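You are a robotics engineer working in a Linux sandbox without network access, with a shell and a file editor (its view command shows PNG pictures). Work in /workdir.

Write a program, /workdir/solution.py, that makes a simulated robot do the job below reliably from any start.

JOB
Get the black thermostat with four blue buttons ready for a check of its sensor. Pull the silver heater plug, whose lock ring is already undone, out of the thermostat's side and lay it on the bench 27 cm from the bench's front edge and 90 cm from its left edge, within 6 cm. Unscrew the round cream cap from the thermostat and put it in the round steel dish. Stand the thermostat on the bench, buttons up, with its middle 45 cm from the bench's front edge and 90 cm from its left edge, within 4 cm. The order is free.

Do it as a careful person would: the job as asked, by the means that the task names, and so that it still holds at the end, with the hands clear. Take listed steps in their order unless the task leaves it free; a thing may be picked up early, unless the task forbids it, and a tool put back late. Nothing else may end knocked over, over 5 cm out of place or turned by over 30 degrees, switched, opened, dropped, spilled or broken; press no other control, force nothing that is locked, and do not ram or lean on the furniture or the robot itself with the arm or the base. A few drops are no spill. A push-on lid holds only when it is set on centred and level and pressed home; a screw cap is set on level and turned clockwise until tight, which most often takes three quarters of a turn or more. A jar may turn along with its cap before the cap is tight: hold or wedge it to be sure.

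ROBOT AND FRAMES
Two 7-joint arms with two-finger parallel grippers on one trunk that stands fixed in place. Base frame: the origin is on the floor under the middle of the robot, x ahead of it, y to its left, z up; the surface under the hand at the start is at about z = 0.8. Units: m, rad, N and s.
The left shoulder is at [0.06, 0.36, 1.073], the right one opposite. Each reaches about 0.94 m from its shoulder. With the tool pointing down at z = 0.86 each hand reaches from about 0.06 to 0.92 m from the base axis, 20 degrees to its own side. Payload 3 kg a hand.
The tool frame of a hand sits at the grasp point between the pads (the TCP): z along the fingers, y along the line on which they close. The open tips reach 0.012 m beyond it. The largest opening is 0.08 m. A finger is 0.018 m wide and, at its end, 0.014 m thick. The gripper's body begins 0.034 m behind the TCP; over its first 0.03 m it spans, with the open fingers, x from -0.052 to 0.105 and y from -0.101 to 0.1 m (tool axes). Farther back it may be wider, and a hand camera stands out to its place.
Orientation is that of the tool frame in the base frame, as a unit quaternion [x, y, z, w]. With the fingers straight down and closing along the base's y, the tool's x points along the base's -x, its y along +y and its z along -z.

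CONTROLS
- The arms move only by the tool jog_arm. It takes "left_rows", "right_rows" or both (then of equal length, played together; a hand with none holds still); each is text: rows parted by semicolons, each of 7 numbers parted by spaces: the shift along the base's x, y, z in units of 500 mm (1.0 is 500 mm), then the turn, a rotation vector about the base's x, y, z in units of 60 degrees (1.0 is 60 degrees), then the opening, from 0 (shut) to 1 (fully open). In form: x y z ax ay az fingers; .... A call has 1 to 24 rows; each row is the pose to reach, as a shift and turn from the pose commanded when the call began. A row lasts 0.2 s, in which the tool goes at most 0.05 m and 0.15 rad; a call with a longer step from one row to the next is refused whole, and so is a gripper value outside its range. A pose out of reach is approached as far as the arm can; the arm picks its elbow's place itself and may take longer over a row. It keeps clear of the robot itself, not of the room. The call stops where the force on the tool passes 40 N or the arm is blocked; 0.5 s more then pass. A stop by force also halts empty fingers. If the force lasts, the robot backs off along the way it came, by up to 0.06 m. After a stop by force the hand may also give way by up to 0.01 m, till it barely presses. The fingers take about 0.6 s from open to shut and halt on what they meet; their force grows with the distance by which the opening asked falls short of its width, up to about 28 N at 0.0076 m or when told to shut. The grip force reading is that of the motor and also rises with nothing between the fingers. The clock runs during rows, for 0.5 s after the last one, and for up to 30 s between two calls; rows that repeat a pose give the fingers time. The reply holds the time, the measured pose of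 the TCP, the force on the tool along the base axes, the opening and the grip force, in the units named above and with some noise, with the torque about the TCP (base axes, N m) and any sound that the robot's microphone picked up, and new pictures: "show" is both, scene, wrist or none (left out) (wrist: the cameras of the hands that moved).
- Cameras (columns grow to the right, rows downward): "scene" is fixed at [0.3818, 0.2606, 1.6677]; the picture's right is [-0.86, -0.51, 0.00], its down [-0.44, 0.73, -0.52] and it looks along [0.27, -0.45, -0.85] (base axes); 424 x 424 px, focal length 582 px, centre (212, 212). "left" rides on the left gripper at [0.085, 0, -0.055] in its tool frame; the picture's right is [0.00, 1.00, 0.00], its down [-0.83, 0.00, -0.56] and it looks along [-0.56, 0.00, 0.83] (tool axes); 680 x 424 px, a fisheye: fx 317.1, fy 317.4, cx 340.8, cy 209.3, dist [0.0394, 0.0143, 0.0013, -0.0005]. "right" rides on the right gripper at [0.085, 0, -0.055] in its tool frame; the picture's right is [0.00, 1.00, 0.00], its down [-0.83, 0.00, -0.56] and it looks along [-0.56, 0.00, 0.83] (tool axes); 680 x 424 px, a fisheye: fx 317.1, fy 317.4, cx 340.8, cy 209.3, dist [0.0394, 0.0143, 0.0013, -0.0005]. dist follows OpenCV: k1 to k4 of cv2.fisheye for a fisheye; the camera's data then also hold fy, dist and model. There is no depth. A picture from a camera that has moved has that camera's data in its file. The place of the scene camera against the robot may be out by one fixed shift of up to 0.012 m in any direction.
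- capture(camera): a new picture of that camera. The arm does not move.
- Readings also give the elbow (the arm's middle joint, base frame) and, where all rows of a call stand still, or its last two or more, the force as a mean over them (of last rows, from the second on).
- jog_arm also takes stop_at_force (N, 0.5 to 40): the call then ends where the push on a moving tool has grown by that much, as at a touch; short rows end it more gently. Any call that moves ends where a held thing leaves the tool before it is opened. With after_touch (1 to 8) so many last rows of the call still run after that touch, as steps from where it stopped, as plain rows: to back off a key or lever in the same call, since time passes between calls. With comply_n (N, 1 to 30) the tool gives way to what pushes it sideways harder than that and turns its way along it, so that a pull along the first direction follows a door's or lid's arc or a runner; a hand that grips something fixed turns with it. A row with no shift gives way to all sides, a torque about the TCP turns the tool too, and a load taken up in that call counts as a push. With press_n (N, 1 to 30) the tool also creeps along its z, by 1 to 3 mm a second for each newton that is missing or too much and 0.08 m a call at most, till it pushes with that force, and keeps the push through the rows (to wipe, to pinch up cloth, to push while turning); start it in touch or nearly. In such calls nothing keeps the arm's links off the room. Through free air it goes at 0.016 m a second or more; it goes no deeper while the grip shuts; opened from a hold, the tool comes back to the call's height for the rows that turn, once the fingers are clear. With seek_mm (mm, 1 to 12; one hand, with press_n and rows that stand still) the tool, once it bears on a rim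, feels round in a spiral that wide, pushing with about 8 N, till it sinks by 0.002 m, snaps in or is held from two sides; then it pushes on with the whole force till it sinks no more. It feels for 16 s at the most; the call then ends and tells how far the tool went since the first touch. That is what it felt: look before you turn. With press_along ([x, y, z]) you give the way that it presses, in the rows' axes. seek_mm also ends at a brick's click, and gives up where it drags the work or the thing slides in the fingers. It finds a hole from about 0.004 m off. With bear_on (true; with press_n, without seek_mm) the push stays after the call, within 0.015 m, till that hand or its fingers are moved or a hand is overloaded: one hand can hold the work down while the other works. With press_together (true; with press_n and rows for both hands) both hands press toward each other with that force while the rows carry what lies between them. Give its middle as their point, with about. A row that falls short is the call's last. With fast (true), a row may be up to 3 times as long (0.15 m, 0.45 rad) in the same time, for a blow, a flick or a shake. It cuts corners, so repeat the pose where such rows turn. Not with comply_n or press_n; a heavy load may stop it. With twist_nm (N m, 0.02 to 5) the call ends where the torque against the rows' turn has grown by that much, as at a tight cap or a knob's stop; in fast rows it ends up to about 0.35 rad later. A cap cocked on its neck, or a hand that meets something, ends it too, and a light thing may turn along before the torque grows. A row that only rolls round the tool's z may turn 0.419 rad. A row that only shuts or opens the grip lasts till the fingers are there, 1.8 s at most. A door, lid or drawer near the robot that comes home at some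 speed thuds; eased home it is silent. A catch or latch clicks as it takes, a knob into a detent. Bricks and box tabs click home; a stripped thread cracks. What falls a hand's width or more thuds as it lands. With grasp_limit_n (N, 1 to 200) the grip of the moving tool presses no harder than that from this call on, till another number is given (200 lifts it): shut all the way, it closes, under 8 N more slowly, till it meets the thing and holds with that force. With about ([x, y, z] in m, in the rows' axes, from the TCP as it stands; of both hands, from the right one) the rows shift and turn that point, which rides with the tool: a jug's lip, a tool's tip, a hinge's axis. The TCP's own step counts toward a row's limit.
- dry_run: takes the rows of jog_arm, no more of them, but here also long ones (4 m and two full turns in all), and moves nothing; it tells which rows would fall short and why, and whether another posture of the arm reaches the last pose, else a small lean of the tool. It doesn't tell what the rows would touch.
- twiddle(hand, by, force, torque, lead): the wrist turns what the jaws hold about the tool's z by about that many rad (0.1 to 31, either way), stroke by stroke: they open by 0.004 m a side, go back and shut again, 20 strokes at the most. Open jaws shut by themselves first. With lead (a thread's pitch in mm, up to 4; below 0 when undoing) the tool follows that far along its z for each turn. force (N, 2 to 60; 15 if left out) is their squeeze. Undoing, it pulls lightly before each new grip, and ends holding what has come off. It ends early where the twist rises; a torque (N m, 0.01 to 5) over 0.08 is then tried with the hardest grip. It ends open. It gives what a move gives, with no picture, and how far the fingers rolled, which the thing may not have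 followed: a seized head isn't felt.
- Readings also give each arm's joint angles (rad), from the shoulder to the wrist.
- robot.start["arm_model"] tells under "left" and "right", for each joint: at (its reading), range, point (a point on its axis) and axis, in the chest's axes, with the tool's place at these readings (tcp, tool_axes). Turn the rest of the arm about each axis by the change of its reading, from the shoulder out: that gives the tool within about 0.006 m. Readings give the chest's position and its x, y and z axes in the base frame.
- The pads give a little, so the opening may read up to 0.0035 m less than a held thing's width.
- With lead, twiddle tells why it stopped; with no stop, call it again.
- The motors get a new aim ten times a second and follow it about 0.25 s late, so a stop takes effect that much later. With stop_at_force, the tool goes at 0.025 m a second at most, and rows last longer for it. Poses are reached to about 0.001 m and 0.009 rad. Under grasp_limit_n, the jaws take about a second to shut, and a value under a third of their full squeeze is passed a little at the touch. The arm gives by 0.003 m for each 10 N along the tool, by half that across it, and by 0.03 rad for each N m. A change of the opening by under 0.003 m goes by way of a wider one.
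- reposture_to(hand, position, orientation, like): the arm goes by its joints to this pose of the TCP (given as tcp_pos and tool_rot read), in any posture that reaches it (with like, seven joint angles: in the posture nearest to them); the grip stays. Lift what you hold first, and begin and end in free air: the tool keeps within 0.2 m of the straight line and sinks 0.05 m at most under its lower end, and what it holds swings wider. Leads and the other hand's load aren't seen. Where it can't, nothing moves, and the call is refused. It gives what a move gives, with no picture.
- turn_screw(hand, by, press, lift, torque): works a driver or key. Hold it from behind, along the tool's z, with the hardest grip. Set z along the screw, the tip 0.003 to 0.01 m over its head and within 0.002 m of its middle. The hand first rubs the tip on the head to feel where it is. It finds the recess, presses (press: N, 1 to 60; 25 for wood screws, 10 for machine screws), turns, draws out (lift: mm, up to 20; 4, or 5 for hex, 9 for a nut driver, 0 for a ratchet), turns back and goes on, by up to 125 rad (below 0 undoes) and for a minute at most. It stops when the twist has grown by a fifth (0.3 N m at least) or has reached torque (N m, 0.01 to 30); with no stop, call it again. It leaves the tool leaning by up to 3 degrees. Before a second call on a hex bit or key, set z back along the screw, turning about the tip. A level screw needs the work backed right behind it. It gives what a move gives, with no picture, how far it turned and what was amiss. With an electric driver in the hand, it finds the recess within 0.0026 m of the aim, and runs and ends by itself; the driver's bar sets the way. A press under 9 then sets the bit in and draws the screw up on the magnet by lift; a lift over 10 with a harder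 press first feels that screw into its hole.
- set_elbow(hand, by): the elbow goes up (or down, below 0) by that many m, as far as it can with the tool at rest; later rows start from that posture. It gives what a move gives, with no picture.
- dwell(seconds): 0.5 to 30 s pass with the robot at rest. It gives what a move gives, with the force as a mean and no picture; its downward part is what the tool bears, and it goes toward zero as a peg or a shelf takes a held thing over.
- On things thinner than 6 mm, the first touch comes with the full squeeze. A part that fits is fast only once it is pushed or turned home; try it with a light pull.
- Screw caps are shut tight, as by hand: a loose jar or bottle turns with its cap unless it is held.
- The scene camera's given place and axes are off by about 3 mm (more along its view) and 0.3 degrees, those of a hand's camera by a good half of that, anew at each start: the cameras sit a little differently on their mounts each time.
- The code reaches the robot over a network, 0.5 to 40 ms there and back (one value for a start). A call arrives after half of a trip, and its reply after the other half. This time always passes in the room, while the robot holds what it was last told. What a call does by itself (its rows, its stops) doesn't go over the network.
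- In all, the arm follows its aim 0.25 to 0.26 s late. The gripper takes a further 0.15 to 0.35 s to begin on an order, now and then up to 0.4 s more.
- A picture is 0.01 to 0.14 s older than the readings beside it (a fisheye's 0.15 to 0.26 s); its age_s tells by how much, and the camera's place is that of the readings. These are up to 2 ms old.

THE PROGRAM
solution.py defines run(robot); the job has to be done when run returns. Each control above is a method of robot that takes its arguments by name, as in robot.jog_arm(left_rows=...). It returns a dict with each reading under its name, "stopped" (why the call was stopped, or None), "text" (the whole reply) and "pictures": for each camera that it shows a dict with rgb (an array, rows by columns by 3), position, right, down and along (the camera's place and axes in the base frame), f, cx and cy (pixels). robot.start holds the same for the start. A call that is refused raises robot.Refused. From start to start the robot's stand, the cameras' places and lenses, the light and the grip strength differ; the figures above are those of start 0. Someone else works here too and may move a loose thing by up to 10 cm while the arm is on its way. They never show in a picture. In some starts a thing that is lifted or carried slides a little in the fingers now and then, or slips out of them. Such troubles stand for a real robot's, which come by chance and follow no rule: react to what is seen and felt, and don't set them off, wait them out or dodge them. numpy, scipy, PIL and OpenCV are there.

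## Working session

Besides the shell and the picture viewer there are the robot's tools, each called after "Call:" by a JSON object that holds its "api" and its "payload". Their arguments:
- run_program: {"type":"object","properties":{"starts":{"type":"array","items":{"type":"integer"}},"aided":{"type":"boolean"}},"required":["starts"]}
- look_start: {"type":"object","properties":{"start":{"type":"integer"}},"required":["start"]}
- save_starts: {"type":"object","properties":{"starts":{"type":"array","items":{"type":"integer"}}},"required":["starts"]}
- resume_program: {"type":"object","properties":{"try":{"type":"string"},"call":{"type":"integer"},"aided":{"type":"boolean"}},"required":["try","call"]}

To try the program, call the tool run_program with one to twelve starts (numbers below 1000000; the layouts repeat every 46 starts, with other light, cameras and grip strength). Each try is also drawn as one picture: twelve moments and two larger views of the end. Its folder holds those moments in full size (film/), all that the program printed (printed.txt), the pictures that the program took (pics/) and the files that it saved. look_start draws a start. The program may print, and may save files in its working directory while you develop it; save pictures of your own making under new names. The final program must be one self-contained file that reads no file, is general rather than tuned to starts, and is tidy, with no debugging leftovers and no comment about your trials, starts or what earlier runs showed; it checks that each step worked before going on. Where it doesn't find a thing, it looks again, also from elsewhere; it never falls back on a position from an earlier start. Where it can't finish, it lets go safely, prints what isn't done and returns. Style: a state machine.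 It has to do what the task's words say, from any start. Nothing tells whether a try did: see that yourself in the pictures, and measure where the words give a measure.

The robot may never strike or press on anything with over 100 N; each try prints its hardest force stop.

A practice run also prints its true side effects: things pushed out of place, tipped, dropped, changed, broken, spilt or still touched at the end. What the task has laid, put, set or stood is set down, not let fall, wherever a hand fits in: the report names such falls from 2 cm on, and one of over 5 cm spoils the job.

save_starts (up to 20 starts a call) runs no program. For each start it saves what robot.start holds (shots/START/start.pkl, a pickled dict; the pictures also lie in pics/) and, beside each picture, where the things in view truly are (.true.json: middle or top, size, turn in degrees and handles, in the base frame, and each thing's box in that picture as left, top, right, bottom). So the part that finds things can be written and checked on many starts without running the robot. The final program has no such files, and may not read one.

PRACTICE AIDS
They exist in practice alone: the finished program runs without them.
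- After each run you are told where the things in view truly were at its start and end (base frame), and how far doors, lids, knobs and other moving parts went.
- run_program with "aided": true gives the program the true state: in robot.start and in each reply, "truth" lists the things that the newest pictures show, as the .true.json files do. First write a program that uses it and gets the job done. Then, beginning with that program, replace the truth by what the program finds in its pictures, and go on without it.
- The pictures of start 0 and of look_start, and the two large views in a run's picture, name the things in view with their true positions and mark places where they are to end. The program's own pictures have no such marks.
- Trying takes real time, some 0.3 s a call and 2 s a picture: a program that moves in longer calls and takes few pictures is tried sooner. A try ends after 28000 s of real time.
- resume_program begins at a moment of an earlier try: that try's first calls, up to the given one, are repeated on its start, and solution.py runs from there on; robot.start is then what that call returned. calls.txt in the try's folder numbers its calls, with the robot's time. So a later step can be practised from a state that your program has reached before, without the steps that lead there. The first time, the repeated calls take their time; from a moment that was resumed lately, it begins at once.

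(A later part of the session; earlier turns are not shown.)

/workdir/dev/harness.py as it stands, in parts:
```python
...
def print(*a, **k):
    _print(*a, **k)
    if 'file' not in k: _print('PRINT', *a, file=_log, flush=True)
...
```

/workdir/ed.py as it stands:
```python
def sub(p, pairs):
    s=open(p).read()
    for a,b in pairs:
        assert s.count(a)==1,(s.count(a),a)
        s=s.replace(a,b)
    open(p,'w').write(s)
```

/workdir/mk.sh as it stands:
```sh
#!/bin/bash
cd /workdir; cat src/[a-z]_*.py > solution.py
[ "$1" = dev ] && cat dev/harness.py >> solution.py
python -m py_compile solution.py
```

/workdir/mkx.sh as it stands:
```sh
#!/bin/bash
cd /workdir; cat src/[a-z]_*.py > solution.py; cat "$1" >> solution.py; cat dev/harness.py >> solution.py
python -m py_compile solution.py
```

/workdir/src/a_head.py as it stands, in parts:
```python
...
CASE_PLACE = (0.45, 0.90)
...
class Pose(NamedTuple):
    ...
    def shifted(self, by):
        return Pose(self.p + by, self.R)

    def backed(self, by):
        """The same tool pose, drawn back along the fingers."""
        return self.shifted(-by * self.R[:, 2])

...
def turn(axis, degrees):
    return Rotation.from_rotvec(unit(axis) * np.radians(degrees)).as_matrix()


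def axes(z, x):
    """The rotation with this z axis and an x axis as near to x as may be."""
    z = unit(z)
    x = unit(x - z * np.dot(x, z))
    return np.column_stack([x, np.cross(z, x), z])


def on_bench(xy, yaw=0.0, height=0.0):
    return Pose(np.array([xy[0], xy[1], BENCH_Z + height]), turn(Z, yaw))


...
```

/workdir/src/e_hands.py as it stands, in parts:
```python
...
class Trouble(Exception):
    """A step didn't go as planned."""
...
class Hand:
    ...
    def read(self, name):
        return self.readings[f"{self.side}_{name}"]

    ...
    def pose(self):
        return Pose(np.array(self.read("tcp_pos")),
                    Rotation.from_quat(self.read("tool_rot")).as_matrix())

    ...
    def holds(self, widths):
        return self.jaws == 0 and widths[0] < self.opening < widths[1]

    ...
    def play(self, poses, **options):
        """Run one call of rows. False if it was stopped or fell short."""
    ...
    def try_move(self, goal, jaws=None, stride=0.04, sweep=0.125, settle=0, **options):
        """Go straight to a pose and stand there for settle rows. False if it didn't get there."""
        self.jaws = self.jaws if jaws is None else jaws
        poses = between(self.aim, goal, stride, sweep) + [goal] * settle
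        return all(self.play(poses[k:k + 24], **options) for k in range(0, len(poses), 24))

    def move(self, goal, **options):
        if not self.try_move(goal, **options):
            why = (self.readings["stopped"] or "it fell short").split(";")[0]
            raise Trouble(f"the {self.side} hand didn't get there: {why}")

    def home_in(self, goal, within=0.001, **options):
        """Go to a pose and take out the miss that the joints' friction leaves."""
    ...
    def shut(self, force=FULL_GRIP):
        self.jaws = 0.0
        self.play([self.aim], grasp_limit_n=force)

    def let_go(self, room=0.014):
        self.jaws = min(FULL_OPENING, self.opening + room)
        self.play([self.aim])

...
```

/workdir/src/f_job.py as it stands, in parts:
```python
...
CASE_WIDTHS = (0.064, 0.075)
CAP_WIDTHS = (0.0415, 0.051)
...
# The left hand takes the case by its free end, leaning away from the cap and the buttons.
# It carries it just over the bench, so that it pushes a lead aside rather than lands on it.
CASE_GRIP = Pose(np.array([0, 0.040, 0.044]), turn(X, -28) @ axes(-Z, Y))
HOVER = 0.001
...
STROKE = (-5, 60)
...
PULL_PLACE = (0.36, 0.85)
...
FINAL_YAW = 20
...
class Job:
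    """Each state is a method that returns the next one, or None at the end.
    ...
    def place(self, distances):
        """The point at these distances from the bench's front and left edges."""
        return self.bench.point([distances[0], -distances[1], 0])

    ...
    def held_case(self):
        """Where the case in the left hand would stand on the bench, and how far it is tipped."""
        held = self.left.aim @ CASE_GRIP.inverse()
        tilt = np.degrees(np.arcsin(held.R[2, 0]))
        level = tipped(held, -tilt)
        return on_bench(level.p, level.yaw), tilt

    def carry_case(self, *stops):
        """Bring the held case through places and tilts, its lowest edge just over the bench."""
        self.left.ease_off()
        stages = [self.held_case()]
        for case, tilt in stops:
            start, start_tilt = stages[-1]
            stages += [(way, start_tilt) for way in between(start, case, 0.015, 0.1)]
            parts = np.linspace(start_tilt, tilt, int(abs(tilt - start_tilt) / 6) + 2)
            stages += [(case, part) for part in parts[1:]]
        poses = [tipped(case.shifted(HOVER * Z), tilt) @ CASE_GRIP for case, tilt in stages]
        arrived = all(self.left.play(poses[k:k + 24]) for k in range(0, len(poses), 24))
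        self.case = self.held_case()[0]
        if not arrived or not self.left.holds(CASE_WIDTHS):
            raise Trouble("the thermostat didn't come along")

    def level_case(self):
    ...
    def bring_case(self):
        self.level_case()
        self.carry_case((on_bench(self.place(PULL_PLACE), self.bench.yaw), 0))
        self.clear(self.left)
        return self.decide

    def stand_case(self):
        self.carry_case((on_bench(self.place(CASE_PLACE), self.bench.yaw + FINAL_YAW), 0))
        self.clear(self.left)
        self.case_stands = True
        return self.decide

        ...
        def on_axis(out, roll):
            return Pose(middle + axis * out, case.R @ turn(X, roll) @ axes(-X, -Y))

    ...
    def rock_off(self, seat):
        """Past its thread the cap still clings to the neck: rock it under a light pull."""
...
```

```bash
cd /workdir && cat -n src/f_job.py | sed -n 260,510p; cat dev/harness.py; cat dev/x9.py
```

```text
   260	        self.spot_case()
   261	        if gap(self.case.p, self.place(CASE_PLACE)) > 0.025:
   262	            self.case_stands, self.plug_is = False, "loose"
   263	            raise Trouble("the thermostat isn't at its place")
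   264	        self.left.park()
   265	        print("Done: the cap is in the dish; the plug and the thermostat are at their places.")
   266	
   267	    # ------------------------------------------------------------ the cap
   268	
   269	    def present_cap(self):
   270	        y = np.clip(self.dish[1] - 0.18, WORK_PLACE[1] - 0.07, WORK_PLACE[1])
   271	        self.carry_case((on_bench((WORK_PLACE[0], y), WORK_YAW), WORK_TILT))
   272	        self.check_hold()
   273	        self.left.bear_down(HOLD_DOWN)
   274	        return self.unscrew
   275	
   276	    def unscrew(self):
   277	        right, case = self.right, self.left.aim @ CASE_GRIP.inverse()
   278	        axis, middle = case.R[:, 0], case.point(CAP_MIDDLE)
   279	
   280	        def on_axis(out, roll):
   281	            return Pose(middle + axis * out, case.R @ turn(X, roll) @ axes(-X, -Y))
   282	
   283	        right.move(on_axis(0.145, STROKE[1]), jaws=CAP_JAWS)
   284	        a, b = (find_cap_on_neck(right.look_from(on_axis(0.065, roll), sweep=0.3), case)
   285	                for roll in STROKE[::-1])
   286	        if a is None and b is None and self.strokes >= FEWEST_STROKES - 1:
   287	            self.cap_is, self.cap = "loose", middle
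   288	        seen = None if a is None or b is None else pivot(a, b, axis, STROKE[0] - STROKE[1])
   289	        if seen is None or np.linalg.norm(seen - middle) > 0.01:
   290	            raise Trouble("the cap isn't where the left hand should be holding it")
   291	        middle = seen
   292	        right.move(on_axis(0.02, STROKE[0]))
   293	        right.home_in(on_axis(0, STROKE[0]), stop_at_force=6)
   294	        while True:
   295	            right.shut()
   296	            self.check_hold()
   297	            if not right.holds(CAP_WIDTHS):
   298	                raise Trouble("the cap isn't between the fingers")
   299	            right.move(on_axis(0, STROKE[1]), sweep=0.3 if self.strokes else 0.125, settle=3, twist_nm=1.6)
   300	            self.strokes += 1
   301	            sideways = right.force - axis * (right.force @ axis)
   302	            if self.strokes >= FEWEST_STROKES and self.rock_off(on_axis(0, STROKE[1])):
   303	                break
   304	            if self.strokes >= MOST_STROKES:
   305	                return self.give_up
   306	            if np.linalg.norm(sideways) > 1.5:
   307	                middle = middle + 0.0003 * sideways
   308	            right.let_go()
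   309	            right.home_in(on_axis(0, STROKE[0]), within=0.0015, sweep=0.3)
   310	        self.cap_is, self.carrier = "held", right
   311	        right.move(on_axis(0.05, STROKE[1]), stride=0.02)
   312	        for aside in ([-0.02, -0.15, 0.11], [-0.09, -0.14, 0.04]):
   313	            right.move(Pose(self.case.p + aside, leaning(220, 0)))
   314	        if not right.holds(CAP_WIDTHS):
   315	            raise Trouble("the cap has left the fingers")
   316	        return self.bring_case
   317	
   318	    def rock_off(self, seat):
   319	        """Past its thread the cap still clings to the neck: rock it under a light pull."""
   320	        right = self.right
   321	        for pull in (0.008, 0.012, 0.016):
   322	            drawn = seat.backed(pull)
   323	            right.play([Pose(drawn.p, drawn.R @ turn(X, 6 * side))
   324	                        for side in (0, 1, 1, 0, -1, -1, 0, 1, 1, 0, -1, -1, 0, 0, 0, 0)])
   325	            if not right.holds(CAP_WIDTHS):
   326	                raise Trouble("the fingers have come off the cap")
   327	            if right.force @ seat.R[:, 2] < 2:
   328	                return True
   329	        right.move(seat, settle=1)
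   330	        return False
   331	
   332	    def look_into_dish(self, hand):
   333	        """Find the dish anew; gives a picture from straight above it."""
   334	        hand.rise(0.07)
   335	        for height, reach in ((0.075, 0.13), (0.075, 0.13), (0.2, 0.25), (0.075, 0.13), (0.3, 0.4)):
   336	            poses = [Pose(self.dish + turn(Z, heading) @ [-0.056, 0, height], leaning(heading, CAP_LEAN))
   337	                     for heading in (135, 100, 170, 70)]
   338	            pose = next(filter(hand.reaches, poses), None)
   339	            if pose is None:
   340	                return None
   341	            picture = hand.look_from(pose)
   342	            seen = find_dish(picture, self.dish, reach)
   343	            if seen is not None:
   344	                moved, self.dish = gap(seen, self.dish), seen
   345	                if moved < 0.02 and height < 0.1:
   346	                    return picture
   347	        raise Trouble("the dish isn't where it was")
   348	
   349	    def put_cap(self):
   350	        hand = self.carrier
   351	        picture = self.look_into_dish(hand)
   352	        headings = free_headings(picture, self.dish, CAP_OFFSET) if picture else []
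   353	        spots = (Pose(self.dish + turn(Z, heading) @ [CAP_OFFSET - 0.004, 0, 0.07],
   354	                      leaning(heading, CAP_LEAN)) for heading in headings)
   355	        spot = next(filter(hand.reaches, spots), None)
   356	        if spot is None:
   357	            return self.pass_cap
   358	        seen = find_dish(hand.look_from(spot), self.dish, 0.13)
   359	        if seen is None or gap(seen, self.dish) > 0.01:
   360	            raise Trouble("the dish isn't where it was measured")
   361	        if not hand.holds(CAP_WIDTHS):
   362	            raise Trouble("the cap has left the fingers")
   363	        hand.home_in(spot.shifted(seen - self.dish - 0.025 * Z), within=0.0015)
   364	        self.dish = seen
   365	        self.set_cap_down(DISH_FLOOR[0])
   366	        return self.check_cap
   367	
   368	    def set_cap_down(self, floor):
   369	        """Leave the cap on a floor at this height, and feel that it hasn't come up again."""
   370	        hand = self.carrier
   371	        hand.shut(10)
   372	        hand.lower(floor + LOWEST_GRIP + 0.001, 5)
   373	        self.cap_is, self.cap = "loose", hand.pose.p
   374	        hand.let_go()
   375	        if self.cap_clings:
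   376	            hand.rub_down(floor + LOWEST_GRIP)
   377	        hand.rise(floor + 0.038)
   378	        hand.shut(10)
   379	        self.cap_clings = hand.holds(CAP_WIDTHS)
   380	        if self.cap_clings:
   381	            self.cap_is = "held"
   382	            raise Trouble("the cap clings to a finger")
   383	        hand.rise(0.08)
   384	
   385	    def pass_cap(self):
   386	        """Lay the cap on the bench for the other hand, which reaches the dish."""
   387	        hand = self.carrier
   388	        hand.move(Pose(self.place((PLUG_PLACE[0] - 0.1, PLUG_PLACE[1])) + 0.06 * Z,
   389	                       leaning(135, CAP_LEAN)))
   390	        self.set_cap_down(0)
   391	        hand.park()
   392	        self.carrier = self.left if hand is self.right else self.right
   393	        return self.check_cap
   394	
   395	    def check_cap(self):
   396	        """See where the cap has got to."""
   397	        hand = self.carrier
   398	        for picture in hand.views(self.cap):
   399	            dish = find_dish(picture, self.dish, 0.13)
   400	            if dish is not None and find_loose_cap(picture, dish, 0.05, DISH_FLOOR[0]) is not None:
   401	                self.cap_is = "done"
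   402	                hand.park()
   403	                return self.decide
   404	            cap = find_loose_cap(picture, self.cap, 0.35)
   405	            if cap is not None and gap(cap, self.dish if dish is None else dish) > DISH_RIM[1]:
   406	                self.cap = cap
   407	                return self.fetch_cap
   408	        self.cap_is = "on"
   409	        raise Trouble("the cap isn't to be seen in the dish or on the bench")
   410	
   411	    def fetch_cap(self):
   412	        self.pick_up(self.carrier, self.cap, range(0, 360, 15), CAP_JAWS + 0.006, CAP_WIDTHS,
   413	                     lambda picture: find_loose_cap(picture, self.cap, 0.03))
   414	        self.cap_is = "held"
   415	        return self.put_cap
   416	
   417	    def room_for(self, grip, jaws):
   418	        """How far the fingers and the gripper's body stay from the case and the dish."""
   419	        fingers = [[x, side * (jaws / 2 + y), 0.012]
   420	                   for x in (-0.009, 0.009) for y in (0, 0.016) for side in (-1, 1)]
   421	        body = [[x, y, -0.034] for x in (-0.02, 0.02) for y in np.linspace(-0.1, 0.1, 11)]
   422	        points = grip.point(fingers + body + [[-0.052, -0.02, -0.034], [-0.052, 0.02, -0.034]])
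   423	        heights = points[:, 2] - BENCH_Z
   424	        return min(np.maximum(off_case(self.case, points), heights - PANEL[2]).min(),
   425	                   np.maximum(gap(points, self.dish) - DISH_RIM[1], heights - DISH_RIM[0]).min(), 0.02)
   426	
   427	    def pick_up(self, hand, place, headings, jaws, widths, find):
   428	        """Take a small thing from the bench; find tells where it is in a last picture."""
   429	        grips = [Pose(on_bench(place, 0, LOWEST_GRIP).p, leaning(heading, 0)) for heading in headings]
   430	        grips.sort(key=lambda grip: (-round(self.room_for(grip, jaws), 3),
   431	                                     abs(wrapped(grip.yaw - hand.bearing(place) - 180))))
   432	        grip = next(filter(hand.reaches, grips), None)
   433	        if grip is None or self.room_for(grip, jaws) < 0.002:
   434	            raise Trouble(f"the {hand.side} hand can't get at it")
   435	        hand.move(grip.backed(0.11), jaws=jaws)
   436	        seen = find(hand.look_from(grip.backed(0.07)))
   437	        if seen is None:
   438	            raise Trouble("it isn't where it was first seen")
   439	        hand.home_in(Pose(on_bench(seen, 0, 0.035).p, grip.R), within=0.0015)
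   440	        hand.lower(LOWEST_GRIP, 5)
   441	        hand.shut(14)
   442	        if not hand.holds(widths):
   443	            raise Trouble("it isn't between the fingers")
   444	        hand.rise(0.03)
   445	
   446	    # ------------------------------------------------------------ the plug
   447	
   448	    def pull_plug(self):
   449	        right, case = self.right, self.case
   450	        grip = case @ PLUG_GRIP
   451	        right.move(grip.backed(0.15), jaws=PLUG_JAWS)
   452	        right.home_in(grip.backed(0.03), within=0.002)
   453	        right.home_in(grip, stop_at_force=6)
   454	        right.shut()
   455	        self.plug_is, self.plug = "loose", grip.p
   456	        if not right.holds(PLUG_WIDTHS):
   457	            raise Trouble("the plug isn't between the fingers")
   458	        right.move(grip.shifted(case.R @ [0, -PLUG_PULL, 0]), stride=0.004, settle=3)
   459	        if not right.holds(PLUG_WIDTHS):
   460	            raise Trouble("the plug has left the fingers")
   461	        if np.linalg.norm(right.force) > 6:
   462	            self.plug_is = "in"
   463	            right.move(grip, stride=0.01)
   464	            raise Trouble("the plug doesn't come")
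   465	        self.plug_is = "held"
   466	        right.move(Pose(grip.p + case.R @ [-0.07, -0.035, -0.005], grip.R), stride=0.025)
   467	        right.move(Pose(right.aim.p, turn(Z, -50) @ grip.R))
   468	        return self.lay_plug
   469	
   470	    def lay_plug(self):
   471	        right = self.right
   472	        right.move(Pose(self.place(PLUG_PLACE) + 0.028 * Z, right.aim.R), stride=0.025)
   473	        if not right.holds(PLUG_WIDTHS):
   474	            raise Trouble("the plug has left the fingers")
   475	        right.lower(LOWEST_GRIP + 0.002, 4)
   476	        self.plug_is, self.plug = "loose", right.pose.p
   477	        right.let_go(0.018)
   478	        right.park()
   479	        return self.stand_case if self.left.holds(CASE_WIDTHS) else self.decide
   480	
   481	    def check_plug(self):
   482	        """See where the plug has got to: first where it was let go, then farther off."""
   483	        plug = first_found(find_plug(pictures, self.plug, reach, self.case)
   484	                           for pictures in pairwise(self.right.views(self.plug))
   485	                           for reach in (0.05, 0.14))
   486	        if plug is None:
   487	            self.plug_is = "in"
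   488	            raise Trouble("the plug isn't to be seen on the bench")
   489	        if gap(plug.p, self.place(PLUG_PLACE)) < 0.04:
   490	            self.plug_is = "done"
   491	            self.right.park()
   492	            return self.decide
   493	
   494	        def find(picture):
   495	            seen = find_plug([picture], plug.p, 0.02, self.case)
   496	            return seen and seen.p
   497	
   498	        self.plug = plug.p
   499	        self.pick_up(self.right, plug.p, (plug.yaw, plug.yaw + 180), PLUG_JAWS + 0.008, PLUG_WIDTHS, find)
   500	        self.plug_is = "held"
   501	        return self.lay_plug
   502	
   503	
   504	def run(robot):
   505	    Job(robot).run()


# ---- development harness
import pickle, sys, traceback
np.set_printoptions(precision=4, suppress=True, linewidth=200)
_log = open('log.txt', 'w')
def log(*a): _print(*a, file=_log, flush=True)
_print = print
def print(*a, **k):
    _print(*a, **k)
    if 'file' not in k: _print('PRINT', *a, file=_log, flush=True)
class Spy:
    def __init__(s, robot):
        s.r = robot; s.start = robot.start; s.Refused = robot.Refused; s.n = 0; s.truth = {}; s.seen = {}; s.t = 0; s.last = dict(robot.start); s.pic = ''
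        s.watch(robot.start)
    def watch(s, r):
        s.t = r.get('time', s.t); s.last.update(r)
        for t in r.get('truth') or []:
            s.truth[t['name']] = t
            n = t['name']
            if n in ('thermostat', 'steel parts dish', 'sensor cap', 'heater plug') and (n not in s.seen or np.linalg.norm(np.array(t['centre']) - s.seen[n]) > 0.004):
                s.seen[n] = np.array(t['centre']); log('      TRUE', s.t, n, t['centre'], t['yaw'], t['tilt'])
    def __getattr__(s, name):
        f = getattr(s.r, name)
        def call(**kw):
            r = f(**kw); s.n += 1; s.watch(r)
            st = [x.name for x in traceback.extract_stack() if x.name in Job.__dict__ and x.name != 'run'] or ['x']
            if r.get('stopped'): log('   STOP', s.n, s.t, '/'.join(st), r['stopped'][:110])
            for line in r.get('text', '').split('\n'):
                if 'sound' in line or 'heard' in line: log('   SOUND', s.n, s.t, line[:150])
            if 'out of reach' in r.get('text', '') and name == 'jog_arm': log('   OUT', s.n, '/'.join(st), [l for l in r['text'].split('\n') if 'out of reach' in l][0][:140])
            if name == 'dry_run' and 'fall short' in r['text']: log('   SHORT', s.n, '/'.join(st))
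            if name == 'jog_arm':
                h = 'left' if 'left_rows' in kw else 'right'
                log(f"  .{s.n} {s.t} {'/'.join(st)} {h[0]} p={r[h+'_tcp_pos']} F={r.get(h+'_mean force', r[h+'_force'])} o={r['left_opening']},{r['right_opening']}")
            if name == 'capture':
                c = kw['camera']; p = dict(r['pictures'][c]); l = s.last; s.pic = f"p{s.n:03d}_{st[0]}_{c}"
                pickle.dump(dict(p, truth=list(s.truth.values()), fresh=[t['name'] for t in r.get('truth') or []],
                                 hands={h: (l.get(h + '_tcp_pos'), l.get(h + '_tool_rot'), l.get(h + '_opening')) for h in ('left', 'right')}),
                            open(s.pic + '.pkl', 'wb'))
            return r
        return call
_THING = dict(find_case='thermostat', find_dish='steel parts dish', find_cap_on_neck='sensor cap', find_loose_cap='sensor cap', find_plug='heater plug')
def _wrap(name):
    f = globals()[name]
    def g(*a, **k):
        r = f(*a, **k); t = SPY[0].truth.get(_THING.get(name))
        p = r.p if isinstance(r, Pose) else r
        err = np.round(1000 * (p - t['centre']))[:3 if 'neck' in name else 2] if t and r is not None else ''
        log('  ', name, SPY[0].pic, p, round(float(r.yaw), 1) if isinstance(r, Pose) else '', 'err', err)
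        return r
    globals()[name] = g
for _n in [n for n in globals() if n.startswith('find_')]: _wrap(_n)
_run = run
SPY = []
MOST_STEPS = 36
def run(robot):
    SPY[:] = [Spy(robot)]
    try:
        _run(SPY[0])
        t = SPY[0].truth
        log('END', *[(n[-6:], t[n]['centre'], t[n]['tilt']) for n in ('thermostat', 'heater plug', 'sensor cap') if n in t])
    except Exception:
        log(traceback.format_exc()); print(traceback.format_exc()[-400:])
def run(robot):
    j = Job(robot); L, R = j.left, j.right
    def rep(tag):
        t = robot.truth; c, k = t["thermostat"], t.get("sensor cap", {})
        print(tag, 'case', c["centre"], c["yaw"], c["tilt"], 'cap', k.get("centre"), 'R', R.pose.p, 'Fz', round(R.force @ R.pose.R[:, 2], 1), R.force, R.opening, 'L', L.force, L.opening, R.readings["stopped"])
    rep("start"); seat = R.aim
    print(j.rock_off(seat)); rep("rocked")
    print(R.try_move(seat.backed(0.05), stride=0.02)); rep("away")
    print([l for l in R.readings["text"].split("\n") if not l.startswith(("left", "right_", "chest"))])
    r = robot.capture(camera="right"); cv2.imwrite("r_0.png", r["pictures"]["right"]["rgb"][:, :, ::-1]); rep("end")
```

```bash
cd /workdir && cp -r src src_run057 && python - <<'EOF'
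from ed import sub
sub('src/f_job.py', [
('''# It carries it just over the bench, so that it pushes a lead aside rather than lands on it.
''', '''# It keeps it on or just over the bench, so that it pushes a lead aside rather than lands on it.
'''),
('''        arrived = all(self.left.play(poses[k:k + 24]) for k in range(0, len(poses), 24))
        self.case = self.held_case()[0]
        if not arrived or not self.left.holds(CASE_WIDTHS):
            raise Trouble("the thermostat didn't come along")
''', '''        self.check_carry(all(self.left.play(poses[k:k + 24]) for k in range(0, len(poses), 24)))

    def slide_case(self, distances, yaw):
        """Slide the level case to a place on the bench, in light touch with it all the way."""
        left = self.left
        grip = on_bench(self.place(distances), self.bench.yaw + yaw) @ CASE_GRIP
        arrived = left.try_move(grip.shifted((left.aim.p[2] - grip.p[2]) * Z), stride=0.008,
                                sweep=0.05, settle=2, press_n=1, press_along=[0, 0, -1])
        left.aim = left.pose
        self.check_carry(arrived)

    def check_carry(self, arrived):
        self.case = self.held_case()[0]
        if not arrived or not self.left.holds(CASE_WIDTHS):
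            raise Trouble("the thermostat didn't come along")
'''),
('''        self.carry_case((on_bench(self.place(PULL_PLACE), self.bench.yaw), 0))
''', '''        self.slide_case(PULL_PLACE, 0)
'''),
('''        self.carry_case((on_bench(self.place(CASE_PLACE), self.bench.yaw + FINAL_YAW), 0))
''', '''        self.slide_case(CASE_PLACE, FINAL_YAW)
'''),
('''self.rock_off(on_axis(0, STROKE[1])):''', '''self.draw_off(on_axis(0, STROKE[1])):'''),
('''    def rock_off(self, seat):
        """Past its thread the cap still clings to the neck: rock it under a light pull."""
        right = self.right
        for pull in (0.008, 0.012, 0.016):
            drawn = seat.backed(pull)
            right.play([Pose(drawn.p, drawn.R @ turn(X, 6 * side))
                        for side in (0, 1, 1, 0, -1, -1, 0, 1, 1, 0, -1, -1, 0, 0, 0, 0)])
            if not right.holds(CAP_WIDTHS):
                raise Trouble("the fingers have come off the cap")
            if right.force @ seat.R[:, 2] < 2:
                return True
        right.move(seat, settle=1)
        return False
''', '''    def draw_off(self, seat):
        """Rock the cap under a light pull, as it clings to the neck past its thread, and draw it off.

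        False, with the hand back at the seat, if the cap doesn't come yet.
        """
        right = self.right

        def slack():
            if not right.holds(CAP_WIDTHS):
                raise Trouble("the fingers have come off the cap")
            return right.force @ seat.R[:, 2] < 2

        for pull in (0.008, 0.012, 0.016):
            drawn = seat.backed(pull)
            right.play([Pose(drawn.p, drawn.R @ turn(X, 6 * side))
                        for side in (0, 1, 1, 0, -1, -1, 0, 1, 1, 0, -1, -1, 0, 0, 0, 0)])
            if slack():
                if right.try_move(drawn.backed(0.02), stride=0.0015, settle=3, stop_at_force=6) and slack():
                    return True
                break
        right.move(seat, settle=1)
        return False
'''),
])
EOF
./mk.sh dev && cat lg.sh && cat pk.py | head -30; ls runs | tail -20
```

```text
#!/bin/bash
# lg.sh RUNPREFIX [all]: short log
for d in /workdir/runs/$1*; do echo "== $d"
if [ "$2" = all ]; then grep -v "^  \." $d/log.txt | cut -c1-150
else grep -v "^  \.\|TRUE\|changed by as much\|heard: pop" $d/log.txt | grep -Ev "err \[ ?-?[0-5]\.( +-?[0-5]\.)+\]|find_bench.* \[" | cut -c1-170; fi; done
import sys,cv2,pickle,numpy as np
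def load(f):
    return pickle.load(open(f,'rb'))['rgb'][:,:,::-1].copy() if f.endswith('pkl') else cv2.imread(f)
def mont(ims,out,cols,scale=1.0):
    ims=[cv2.resize(i,None,fx=scale,fy=scale,interpolation=cv2.INTER_CUBIC if scale>1 else cv2.INTER_AREA) for i in ims]
    ims=[i if i.ndim==3 else cv2.cvtColor(i,cv2.COLOR_GRAY2BGR) for i in ims]
    h=max(i.shape[0] for i in ims);w=max(i.shape[1] for i in ims)
    M=np.zeros(((len(ims)+cols-1)//cols*h,cols*w,3),np.uint8)
    for k,i in enumerate(ims): M[k//cols*h:k//cols*h+i.shape[0],k%cols*w:k%cols*w+i.shape[1]]=i
    cv2.imwrite(out,M)
if __name__=='__main__':
    mont([load(f) for f in sys.argv[4:]],sys.argv[1],int(sys.argv[2]),float(sys.argv[3]))
056_start39
056_start40
056_start41
057_start110
057_start111
057_start112
057_start113
057_start114
057_start115
057_start116
057_start117
057_start118
057_start119
058_start117
059_start117
060_start117
061_start117
062_start117
063_start117
064_start111
```

Call:
{"api": "run_program", "payload": {"starts": [111,117,30,102]}}

```text
start 111: the program ran to its end; ended at 222 s after 140 calls; force stops 0; side effects: none; picture: runs/065_start111/film.png
truly, at the start (base frame, m): heater plug middle [0.714, -0.013, 0.832], turned 104.0 degrees; sensor housing middle [0.762, 0.051, 0.829], slid to 0.0 (shut 0.0, open 0.0); thermostat middle [0.72, 0.05, 0.828], turned -90.0 degrees; nut middle [0.498, 0.268, 0.818], turned -70.0 degrees; nut middle [0.508, 0.236, 0.818], turned -40.0 degrees; steel parts dish middle [0.49, 0.25, 0.821], turned -90.0 degrees; fan lock ring middle [0.665, -0.225, 0.808], turned to 360.0 degrees (shut 0.0, open 360.0); fan plug middle [0.666, -0.236, 0.807], turned 11.0 degrees; nut middle [0.472, 0.242, 0.818],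 turned -90.0 degrees; warming plate middle [0.765, 0.41, 0.808], turned -90.0 degrees; heater lead middle [0.695, 0.122, 0.805]; capacitor middle [0.85, 0.265, 0.807], turned -60.0 degrees; terminal block middle [0.87, 0.295, 0.805], turned -78.0 degrees; heater lock ring middle [0.714, -0.002, 0.832], turned to 360.0 degrees (shut 0.0, open 360.0); sensor cap middle [0.775, 0.051, 0.829], turned -90.0 degrees; cross screwdriver middle [0.67, 0.65, 0.815], turned -78.0 degrees
truly, at the end (base frame, m): heater plug middle [0.639, 0.008, 0.808], turned -172.0 degrees; sensor housing middle [0.848, 0.014, 0.829], slid to 0.0 (shut 0.0, open 0.0); thermostat middle [0.809, -0.001, 0.828], turned -70.0 degrees; work bench top [0.75, 0.05, 0.8], turned -90.0 degrees; cross screwdriver middle [0.67, 0.65, 0.815], turned -78.0 degrees; fan plug middle [0.666, -0.236, 0.807], turned 11.0 degrees; fan lock ring middle [0.665, -0.225, 0.808], turned to 360.0 degrees (shut 0.0, open 360.0); sensor cap middle [0.459, 0.274, 0.822], turned -70.0 degrees; nut middle [0.494, 0.269, 0.818], turned -66.0 degrees
truly, parts that move: sensor housing slides from 0 (shut) to 0 (open) mm: 0 at the start, 0 to 0 on the way, 0 at the end; fan lock ring turns from 0 (shut) to 360 (open) degrees: 360 at the start, 360 to 360 on the way, 360 at the end; heater lock ring turns from 0 (shut) to 360 (open) degrees: 360 at the start, 360 to 360 on the way, 360 at the end; unit button slides from 0 (shut) to 2 (open) mm: -0 at the start, -0 to -0 on the way, -0 at the end; power button slides from 0 (shut) to 1 (open) mm: -0 at the start, -0 to -0 on the way, -0 at the end; down arrow button slides from 0 (shut) to 1 (open) mm: -0 at the start, -0 to -0 on the way, -0 at the end; settings button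 slides from 0 (shut) to 1 (open) mm: -0 at the start, -0 to -0 on the way, -0 at the end; up arrow button slides from 0 (shut) to 1 (open) mm: -0 at the start, -0 to -0 on the way, -0 at the end
Done: the cap is in the dish; the plug and the thermostat are at their places.

start 117: the program ran to its end; ended at 224 s after 147 calls; force stops 0; side effects: none; picture: runs/065_start117/film.png
truly, at the start (base frame, m): heater plug middle [0.664, -0.013, 0.832], turned 104.0 degrees; sensor housing middle [0.712, 0.051, 0.829], slid to 0.0 (shut 0.0, open 0.0); thermostat middle [0.67, 0.05, 0.828], turned -90.0 degrees; fan lock ring middle [0.615, -0.225, 0.808], turned to 360.0 degrees (shut 0.0, open 360.0); fan plug middle [0.616, -0.236, 0.807], turned 11.0 degrees; nut middle [0.458, 0.236, 0.818], turned -40.0 degrees; nut middle [0.448, 0.268, 0.818], turned -70.0 degrees; steel parts dish middle [0.44, 0.25, 0.821], turned -90.0 degrees; heater lead middle [0.645, 0.122, 0.805]; nut middle [0.422, 0.242, 0.818], turned -90.0 degrees; heater lock ring middle [0.664, -0.002, 0.832], turned to 360.0 degrees (shut 0.0, open 360.0); warming plate middle [0.715, 0.41, 0.808], turned -90.0 degrees; capacitor middle [0.8, 0.265, 0.807], turned -60.0 degrees; sensor cap middle [0.725, 0.051, 0.829], turned -90.0 degrees; terminal block middle [0.82, 0.295, 0.805], turned -78.0 degrees; supply lead middle [0.729, -0.009, 0.807]
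truly, at the end (base frame, m): heater plug middle [0.586, -0.003, 0.807], turned 162.0 degrees; sensor housing middle [0.797, 0.011, 0.829], slid to 0.0 (shut 0.0, open 0.0); thermostat middle [0.758, -0.004, 0.828], turned -70.0 degrees; work bench top [0.7, 0.05, 0.8], turned -90.0 degrees; cross screwdriver middle [0.62, 0.65, 0.815], turned -78.0 degrees; fan plug middle [0.616, -0.236, 0.807], turned 11.0 degrees; fan lock ring middle [0.615, -0.225, 0.808], turned to 360.0 degrees (shut 0.0, open 360.0); sensor cap middle [0.415, 0.277, 0.822], turned -68.0 degrees; fan lead middle [0.732, -0.432, 0.802]; nut middle [0.448, 0.268, 0.818], turned -70.0 degrees; pencil middle [0.68, -0.562, 0.804], turned -4.0 degrees; warming plate middle [0.715, 0.41, 0.808], turned -90.0 degrees
truly, parts that move: sensor housing slides from 0 (shut) to 0 (open) mm: 0 at the start, 0 to 0 on the way, 0 at the end; fan lock ring turns from 0 (shut) to 360 (open) degrees: 360 at the start, 360 to 360 on the way, 360 at the end; heater lock ring turns from 0 (shut) to 360 (open) degrees: 360 at the start, 360 to 360 on the way, 360 at the end; unit button slides from 0 (shut) to 2 (open) mm: -0 at the start, -0 to -0 on the way, -0 at the end; power button slides from 0 (shut) to 1 (open) mm: -0 at the start, -0 to -0 on the way, -0 at the end; down arrow button slides from 0 (shut) to 1 (open) mm: -0 at the start, -0 to -0 on the way, -0 at the end; settings button slides from 0 (shut) to 1 (open) mm: -0 at the start, -0 to -0 on the way, -0 at the end; up arrow button slides from 0 (shut) to 1 (open) mm: -0 at the start, -0 to -0 on the way, -0 at the end
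Done: the cap is in the dish; the plug and the thermostat are at their places.

start 30: the program ran to its end; ended at 271 s after 166 calls; force stops 0; side effects: none; picture: runs/065_start30/film.png
truly, at the start (base frame, m): heater plug middle [0.664, -0.013, 0.832], turned 104.0 degrees; sensor housing middle [0.712, 0.051, 0.829], slid to 0.0 (shut 0.0, open 0.0); thermostat middle [0.67, 0.05, 0.828], turned -90.0 degrees; fan lock ring middle [0.615, -0.225, 0.808], turned to 360.0 degrees (shut 0.0, open 360.0); fan plug middle [0.616, -0.236, 0.807], turned 11.0 degrees; nut middle [0.458, 0.236, 0.818], turned -40.0 degrees; nut middle [0.448, 0.268, 0.818], turned -70.0 degrees; steel parts dish middle [0.44, 0.25, 0.821], turned -90.0 degrees; nut middle [0.422, 0.242, 0.818], turned -90.0 degrees; heater lead middle [0.645, 0.122, 0.805]; warming plate middle [0.715, 0.41, 0.808], turned -90.0 degrees; heater lock ring middle [0.664, -0.002, 0.832], turned to 360.0 degrees (shut 0.0, open 360.0); capacitor middle [0.8, 0.265, 0.807], turned -60.0 degrees; terminal block middle [0.82, 0.295, 0.805], turned -78.0 degrees; sensor cap middle [0.725, 0.051, 0.829], turned -90.0 degrees; supply lead middle [0.729, -0.009, 0.807]
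truly, at the end (base frame, m): heater plug middle [0.579, -0.003, 0.807], turned 145.0 degrees; sensor housing middle [0.793, 0.008, 0.829], slid to 0.0 (shut 0.0, open 0.0); thermostat middle [0.754, -0.007, 0.828], turned -71.0 degrees; work bench top [0.7, 0.05, 0.8], turned -90.0 degrees; cross screwdriver middle [0.62, 0.65, 0.815], turned -78.0 degrees; fan plug middle [0.616, -0.236, 0.807], turned 11.0 degrees; fan lock ring middle [0.615, -0.225, 0.808], turned to 360.0 degrees (shut 0.0, open 360.0); sensor cap middle [0.408, 0.273, 0.822], turned -53.0 degrees; fan lead middle [0.732, -0.432, 0.802]; nut middle [0.446, 0.269, 0.818], turned -69.0 degrees; pencil middle [0.68, -0.562, 0.804], turned -4.0 degrees; warming plate middle [0.714, 0.406, 0.808], turned -90.0 degrees; steel parts dish middle [0.439, 0.25, 0.821], turned -89.0 degrees
truly, parts that move: sensor housing slides from 0 (shut) to 0 (open) mm: 0 at the start, 0 to 0 on the way, 0 at the end; fan lock ring turns from 0 (shut) to 360 (open) degrees: 360 at the start, 360 to 360 on the way, 360 at the end; heater lock ring turns from 0 (shut) to 360 (open) degrees: 360 at the start, 360 to 360 on the way, 360 at the end; unit button slides from 0 (shut) to 2 (open) mm: -0 at the start, -0 to -0 on the way, -0 at the end; socket switch turns from -12 (shut) to 12 (open) degrees: 12 at the start, 12 to 12 on the way, 12 at the end; power button slides from 0 (shut) to 1 (open) mm: -0 at the start, -0 to -0 on the way, -0 at the end; down arrow button slides from 0 (shut) to 1 (open) mm: -0 at the start, -0 to -0 on the way, -0 at the end; settings button slides from 0 (shut) to 1 (open) mm: -0 at the start, -0 to -0 on the way, -0 at the end
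Done: the cap is in the dish; the plug and the thermostat are at their places.

start 102: the program ran to its end; ended at 282 s after 182 calls; force stops 0; side effects: none; picture: runs/065_start102/film.png
truly, at the start (base frame, m): heater plug middle [0.664, -0.013, 0.832], turned 104.0 degrees; sensor housing middle [0.712, 0.051, 0.829], slid to 0.0 (shut 0.0, open 0.0); thermostat middle [0.67, 0.05, 0.828], turned -90.0 degrees; fan lock ring middle [0.615, -0.225, 0.808], turned to 360.0 degrees (shut 0.0, open 360.0); fan plug middle [0.616, -0.236, 0.807], turned 11.0 degrees; heater lead middle [0.645, 0.122, 0.805]; capacitor middle [0.8, 0.265, 0.807], turned -60.0 degrees; warming plate middle [0.715, 0.41, 0.808], turned -90.0 degrees; nut middle [0.458, 0.236, 0.818], turned -40.0 degrees; heater lock ring middle [0.664, -0.002, 0.832], turned to 360.0 degrees (shut 0.0, open 360.0); terminal block middle [0.82, 0.295, 0.805], turned -78.0 degrees; nut middle [0.448, 0.268, 0.818], turned -70.0 degrees; sensor cap middle [0.725, 0.051, 0.829], turned -90.0 degrees; fan lead middle [0.732, -0.432, 0.802]; steel parts dish middle [0.44, 0.25, 0.821], turned -90.0 degrees; nut middle [0.422, 0.242, 0.818], turned -90.0 degrees
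truly, at the end (base frame, m): heater plug middle [0.597, 0.009, 0.807], turned -174.0 degrees; sensor housing middle [0.797, 0.01, 0.829], slid to 0.0 (shut 0.0, open 0.0); thermostat middle [0.758, -0.005, 0.828], turned -70.0 degrees; work bench top [0.7, 0.05, 0.8], turned -90.0 degrees; cross screwdriver middle [0.62, 0.65, 0.815], turned -78.0 degrees; fan plug middle [0.616, -0.236, 0.807], turned 11.0 degrees; fan lock ring middle [0.615, -0.225, 0.808], turned to 360.0 degrees (shut 0.0, open 360.0); sensor cap middle [0.413, 0.276, 0.822], turned -98.0 degrees; fan lead middle [0.732, -0.432, 0.802]; nut middle [0.449, 0.27, 0.818], turned -74.0 degrees; pencil middle [0.68, -0.562, 0.804], turned -4.0 degrees; warming plate middle [0.715, 0.41, 0.808], turned -90.0 degrees
truly, parts that move: sensor housing slides from 0 (shut) to 0 (open) mm: 0 at the start, 0 to 0 on the way, 0 at the end; fan lock ring turns from 0 (shut) to 360 (open) degrees: 360 at the start, 360 to 360 on the way, 360 at the end; heater lock ring turns from 0 (shut) to 360 (open) degrees: 360 at the start, 360 to 360 on the way, 360 at the end; unit button slides from 0 (shut) to 2 (open) mm: -0 at the start, -0 to -0 on the way, -0 at the end; socket switch turns from -12 (shut) to 12 (open) degrees: 12 at the start, 12 to 12 on the way, 12 at the end; down arrow button slides from 0 (shut) to 1 (open) mm: -0 at the start, -0 to -0 on the way, -0 at the end; up arrow button slides from 0 (shut) to 1 (open) mm: -0 at the start, -0 to -0 on the way, -0 at the end; power button slides from 0 (shut) to 1 (open) mm: -0 at the start, -0 to -0 on the way, -0 at the end
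present_cap: the thermostat has turned in the fingers
put_cap: the cap clings to a finger
Done: the cap is in the dish; the plug and the thermostat are at their places.
```

```bash
cd /workdir && ./lg.sh 065 && for s in 111 117 30 102; do echo == $s; grep -h "draw_off\|slide_case" runs/065_start$s/log.txt | cut -c1-160; done
```

```text
== /workdir/runs/065_start102
   find_dish p003_survey_left [0.434 0.251 0.8  ]  err 
   find_case p008_grip_case_scene [0.6695 0.0624 0.8   ] 0.0 err 
   find_case p012_grip_case_left [0.6661 0.0503 0.8   ] 0.1 err 
   find_case p014_grip_case_left [0.6692 0.0543 0.8   ] -0.1 err 
   find_case p016_grip_case_left [0.6693 0.0594 0.8   ] -0.2 err 
PRINT present_cap: the thermostat has turned in the fingers
   find_case p031_grip_case_scene [0.6443 0.0331 0.8   ] 3.0 err 
   find_case p034_grip_case_left [0.6418 0.0214 0.8   ] 3.1 err 
   find_case p036_grip_case_left [0.6442 0.0251 0.8   ] 2.8 err 
   find_case p038_grip_case_left [0.6444 0.0286 0.8   ] 2.8 err 
   find_cap_on_neck p047_unscrew_right [ 0.6517 -0.0026  0.8763]  err 
   find_cap_on_neck p049_unscrew_right [ 0.6485 -0.0035  0.8768]  err 
   find_dish p107_put_cap_right [0.4385 0.2495 0.8   ]  err 
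   find_dish p110_put_cap_right [0.4385 0.251  0.8   ]  err 
PRINT put_cap: the cap clings to a finger
   find_dish p122_put_cap_right [0.437  0.2495 0.8   ]  err 
   find_dish p125_put_cap_right [0.4385 0.2525 0.8   ]  err 
   find_dish p136_check_cap_right [0.4385 0.2525 0.8   ]  err 
   find_loose_cap p136_check_cap_right [0.4136 0.277  0.8215]  err 
   find_case p139_grip_case_scene [0.6684 0.058  0.8   ] 0.6 err 
   find_case p142_grip_case_left [0.6651 0.0459 0.8   ] 0.4 err 
   find_case p144_grip_case_left [0.6681 0.0498 0.8   ] 0.2 err 
   find_case p146_grip_case_left [0.6684 0.0533 0.8   ] 0.3 err 
   find_plug p178_check_plug_right [0.5986 0.0123 0.8065] 100.0 err 
   find_case p181_check_case_scene [0.759  0.0063 0.8   ] 20.5 err 
PRINT Done: the cap is in the dish; the plug and the thermostat are at their places.
END
== /workdir/runs/065_start111
   find_dish p003_survey_left [0.485 0.248 0.8  ]  err 
   find_case p008_grip_case_scene [0.718  0.0472 0.8   ] 0.2 err 
   find_case p012_grip_case_left [0.7188 0.0498 0.8   ] 0.3 err 
   find_case p014_grip_case_left [0.7203 0.0506 0.8   ] 0.1 err 
   find_case p016_grip_case_left [0.7202 0.0522 0.8   ] 0.1 err 
   find_cap_on_neck p025_unscrew_right [0.6506 0.002  0.8772]  err 
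   find_cap_on_neck p027_unscrew_right [0.65   0.0023 0.8779]  err 
   find_dish p083_put_cap_right [0.488  0.2495 0.8   ]  err 
   find_dish p086_put_cap_right [0.4865 0.2495 0.8   ]  err 
   find_dish p096_check_cap_right [0.485 0.248 0.8  ]  err 
   find_loose_cap p096_check_cap_right [0.459  0.2746 0.8215]  err 
   find_case p099_grip_case_scene [0.718  0.0463 0.8   ] -0.2 err 
   find_case p102_grip_case_left [0.7184 0.049  0.8   ] -0.0 err 
   find_case p104_grip_case_left [0.72 0.05 0.8 ] -0.2 err 
   find_case p106_grip_case_left [0.7203 0.0512 0.8   ] -0.2 err 
   find_plug p136_check_plug_right [0.6389 0.0118 0.8065] 100.0 err 
   find_case p139_check_case_scene [ 0.8077 -0.0036  0.8   ] 19.9 err 
PRINT Done: the cap is in the dish; the plug and the thermostat are at their places.
END
== /workdir/runs/065_start117
   find_dish p003_survey_left [0.4355 0.251  0.8   ]  err 
   find_case p008_grip_case_scene [0.6635 0.0487 0.8   ] 0.0 err 
   find_case p012_grip_case_left [0.6671 0.0495 0.8   ] 0.1 err 
   find_case p014_grip_case_left [0.6691 0.0523 0.8   ] -0.0 err 
   find_case p016_grip_case_left [0.6691 0.0545 0.8   ] 0.2 err 
   find_cap_on_neck p025_unscrew_right [0.6542 0.0034 0.8769]  err 
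   find_cap_on_neck p027_unscrew_right [0.6518 0.0025 0.8769]  err 
   find_dish p087_put_cap_right [0.4385 0.2495 0.8   ]  err 
   find_dish p090_put_cap_right [0.44   0.2525 0.8   ]  err 
   find_dish p101_check_cap_right [0.44   0.2495 0.8   ]  err 
   find_loose_cap p101_check_cap_right [0.4161 0.2777 0.8215]  err 
   find_case p104_grip_case_scene [0.662  0.0447 0.8   ] 0.4 err 
   find_case p107_grip_case_left [0.6662 0.0455 0.8   ] 0.5 err 
   find_case p109_grip_case_left [0.6681 0.0484 0.8   ] 0.5 err 
   find_case p111_grip_case_left [0.6682 0.051  0.8   ] 0.5 err 
   find_plug p143_check_plug_right [ 0.5892 -0.0001  0.8065] 70.0 err 
   find_case p146_check_case_scene [ 0.753  -0.0057  0.8   ] 20.0 err 
PRINT Done: the cap is in the dish; the plug and the thermostat are at their places.
END
== /workdir/runs/065_start30
   find_dish p003_survey_left [0.434 0.248 0.8  ]  err 
   find_case p008_grip_case_scene [0.6732 0.0431 0.8   ] 0.1 err 
   find_case p012_grip_case_left [0.667  0.0482 0.8   ] -0.0 err 
   find_case p014_grip_case_left [0.6693 0.0531 0.8   ] -0.2 err 
   find_case p016_grip_case_left [0.669  0.0572 0.8   ] -0.3 err 
   find_cap_on_neck p025_unscrew_right [0.6512 0.0004 0.8778]  err 
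   find_cap_on_neck p027_unscrew_right [0.6513 0.0008 0.8782]  err 
   find_dish p104_put_cap_right [0.4385 0.251  0.8   ]  err 
   find_dish p107_put_cap_right [0.4385 0.251  0.8   ]  err 
   find_dish p119_check_cap_right [0.4355 0.251  0.8   ]  err 
   find_loose_cap p119_check_cap_right [0.4078 0.2735 0.8215]  err 
   find_case p122_grip_case_scene [0.6689 0.033  0.8   ] 1.4 err 
   find_case p125_grip_case_left [0.6626 0.0385 0.8   ] 1.2 err 
   find_case p127_grip_case_left [0.6644 0.0434 0.8   ] 1.1 err 
   find_case p129_grip_case_left [0.6642 0.0469 0.8   ] 1.2 err 
   find_plug p162_check_plug_right [0.5792 0.001  0.8065] 60.0 err 
   find_case p165_check_case_scene [ 0.7579 -0.014   0.8   ] 19.8 err 
PRINT Done: the cap is in the dish; the plug and the thermostat are at their places.
END
== 111
  .65 105.4 unscrew/draw_off r p=[0.6531, -0.0022, 0.8847] F=[-0.11, -0.05, -0.26] o=0.0691,0.0458
  .66 109.3 unscrew/draw_off r p=[0.6591, -0.0156, 0.8965] F=[0.07, -0.32, 0.05] o=0.0691,0.0458
  .74 125.4 bring_case/slide_case l p=[0.7193, 0.0884, 0.8442] F=[0.18, -0.06, -1.41] o=0.0691,0.0455
  .125 202.0 stand_case/slide_case l p=[0.7964, 0.0355, 0.8434] F=[-0.42, 0.11, 1.14] o=0.0692,0.08
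== 117
  .69 108.3 unscrew/draw_off r p=[0.654, -0.0019, 0.8845] F=[0.05, 0.04, -0.21] o=0.0686,0.0458
  .70 112.2 unscrew/draw_off r p=[0.6598, -0.0162, 0.8965] F=[-0.04, 0.3, -0.4] o=0.0686,0.0458
  .78 127.1 bring_case/slide_case l p=[0.6682, 0.0869, 0.8443] F=[-0.29, -0.06, -1.67] o=0.0686,0.0458
  .132 205.7 stand_case/slide_case l p=[0.7441, 0.0335, 0.8443] F=[-0.17, 0.26, 1.71] o=0.069,0.0801
== 30
  .69 109.8 unscrew/draw_off r p=[0.6506, -0.0015, 0.8823] F=[-2.72, 4.22, -6.28] o=0.0694,0.0453
  .70 113.6 unscrew/draw_off r p=[0.6505, -0.0029, 0.8829] F=[-2.59, 6.11, -8.22] o=0.0694,0.0453
  .71 117.3 unscrew/draw_off r p=[0.6499, -0.0041, 0.8841] F=[-4.64, 9.24, -9.43] o=0.0695,0.0452
  .72 118.2 unscrew/draw_off r p=[0.6503, -0.0006, 0.8816] F=[-2.3, -3.7, 2.6] o=0.0694,0.0452
  .77 128.8 unscrew/draw_off r p=[0.6512, -0.0034, 0.88] F=[-1.08, 4.83, -4.64] o=0.0694,0.0455
  .78 132.6 unscrew/draw_off r p=[0.6511, -0.0037, 0.8806] F=[-3.33, 6.88, -5.93] o=0.0694,0.0455
  .79 136.3 unscrew/draw_off r p=[0.6504, -0.0053, 0.883] F=[-3.35, 10.74, -8.93] o=0.0696,0.0455
  .80 137.2 unscrew/draw_off r p=[0.6516, -0.0015, 0.8805] F=[-1.4, -2.9, 7.9] o=0.0695,0.0455
  .86 150.3 unscrew/draw_off r p=[0.6519, -0.0057, 0.8845] F=[0.0, 0.09, -0.65] o=0.0695,0.046
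  .87 154.2 unscrew/draw_off r p=[0.6582, -0.0202, 0.897] F=[0.19, -0.02, -0.32] o=0.0695,0.046
  .95 170.6 bring_case/slide_case l p=[0.6638, 0.0836, 0.8477] F=[0.0, -0.19, -0.46] o=0.0694,0.046
  .151 251.1 stand_case/slide_case l p=[0.7402, 0.0306, 0.8437] F=[-0.28, -0.18, 0.9] o=0.0692,0.0802
== 102
  .89 145.5 unscrew/draw_off r p=[0.652, -0.0075, 0.8836] F=[0.08, -0.42, 0.06] o=0.0691,0.0456
  .90 149.4 unscrew/draw_off r p=[0.6572, -0.0209, 0.8943] F=[-0.32, -0.07, 0.15] o=0.0691,0.0456
  .98 164.5 bring_case/slide_case l p=[0.6675, 0.0862, 0.8442] F=[-0.08, -0.27, -0.31] o=0.0691,0.0455
  .167 262.4 stand_case/slide_case l p=[0.7435, 0.0337, 0.8439] F=[0.28, 0.74, 1.17] o=0.0692,0.08
```

```bash
cd /workdir && cat > dev/x10.py <<'EOF'
def run(robot):
    j = Job(robot); L, R = j.left, j.right
    def rep(tag):
        t = robot.truth; c, k = t["thermostat"], t.get("sensor cap", {})
        print(tag, 'case', c["centre"], c["yaw"], c["tilt"], 'cap', k.get("centre"), 'R', R.pose.p, 'Fz', round(R.force @ R.pose.R[:, 2], 1), R.force, R.opening, 'L', L.force, L.opening, R.readings["stopped"])
    rep("start"); seat = R.aim
    start = Pose(seat.p, seat.R @ turn(Z, 65))
    for k in range(4):
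        ok = j.draw_off(seat); print(ok); rep("drawn")
        if ok: break
        R.let_go(); R.home_in(start, within=0.0015, sweep=0.3); R.shut(); R.move(seat, sweep=0.3, settle=3, twist_nm=1.6); rep("stroke")
    print(R.try_move(seat.backed(0.05), stride=0.02)); rep("away")
    r = robot.capture(camera="right"); cv2.imwrite("r_0.png", r["pictures"]["right"]["rgb"][:, :, ::-1]); rep("end")
EOF
./mkx.sh dev/x10.py; python - <<'EOF'
import numpy as np, importlib.util
exec(open('/workdir/src/a_head.py').read())
a=turn(X,60)@axes(-X,-Y); b=turn(X,-5)@axes(-X,-Y)
print(np.allclose(a@turn(Z,65),b))
EOF
```

```text
True
```

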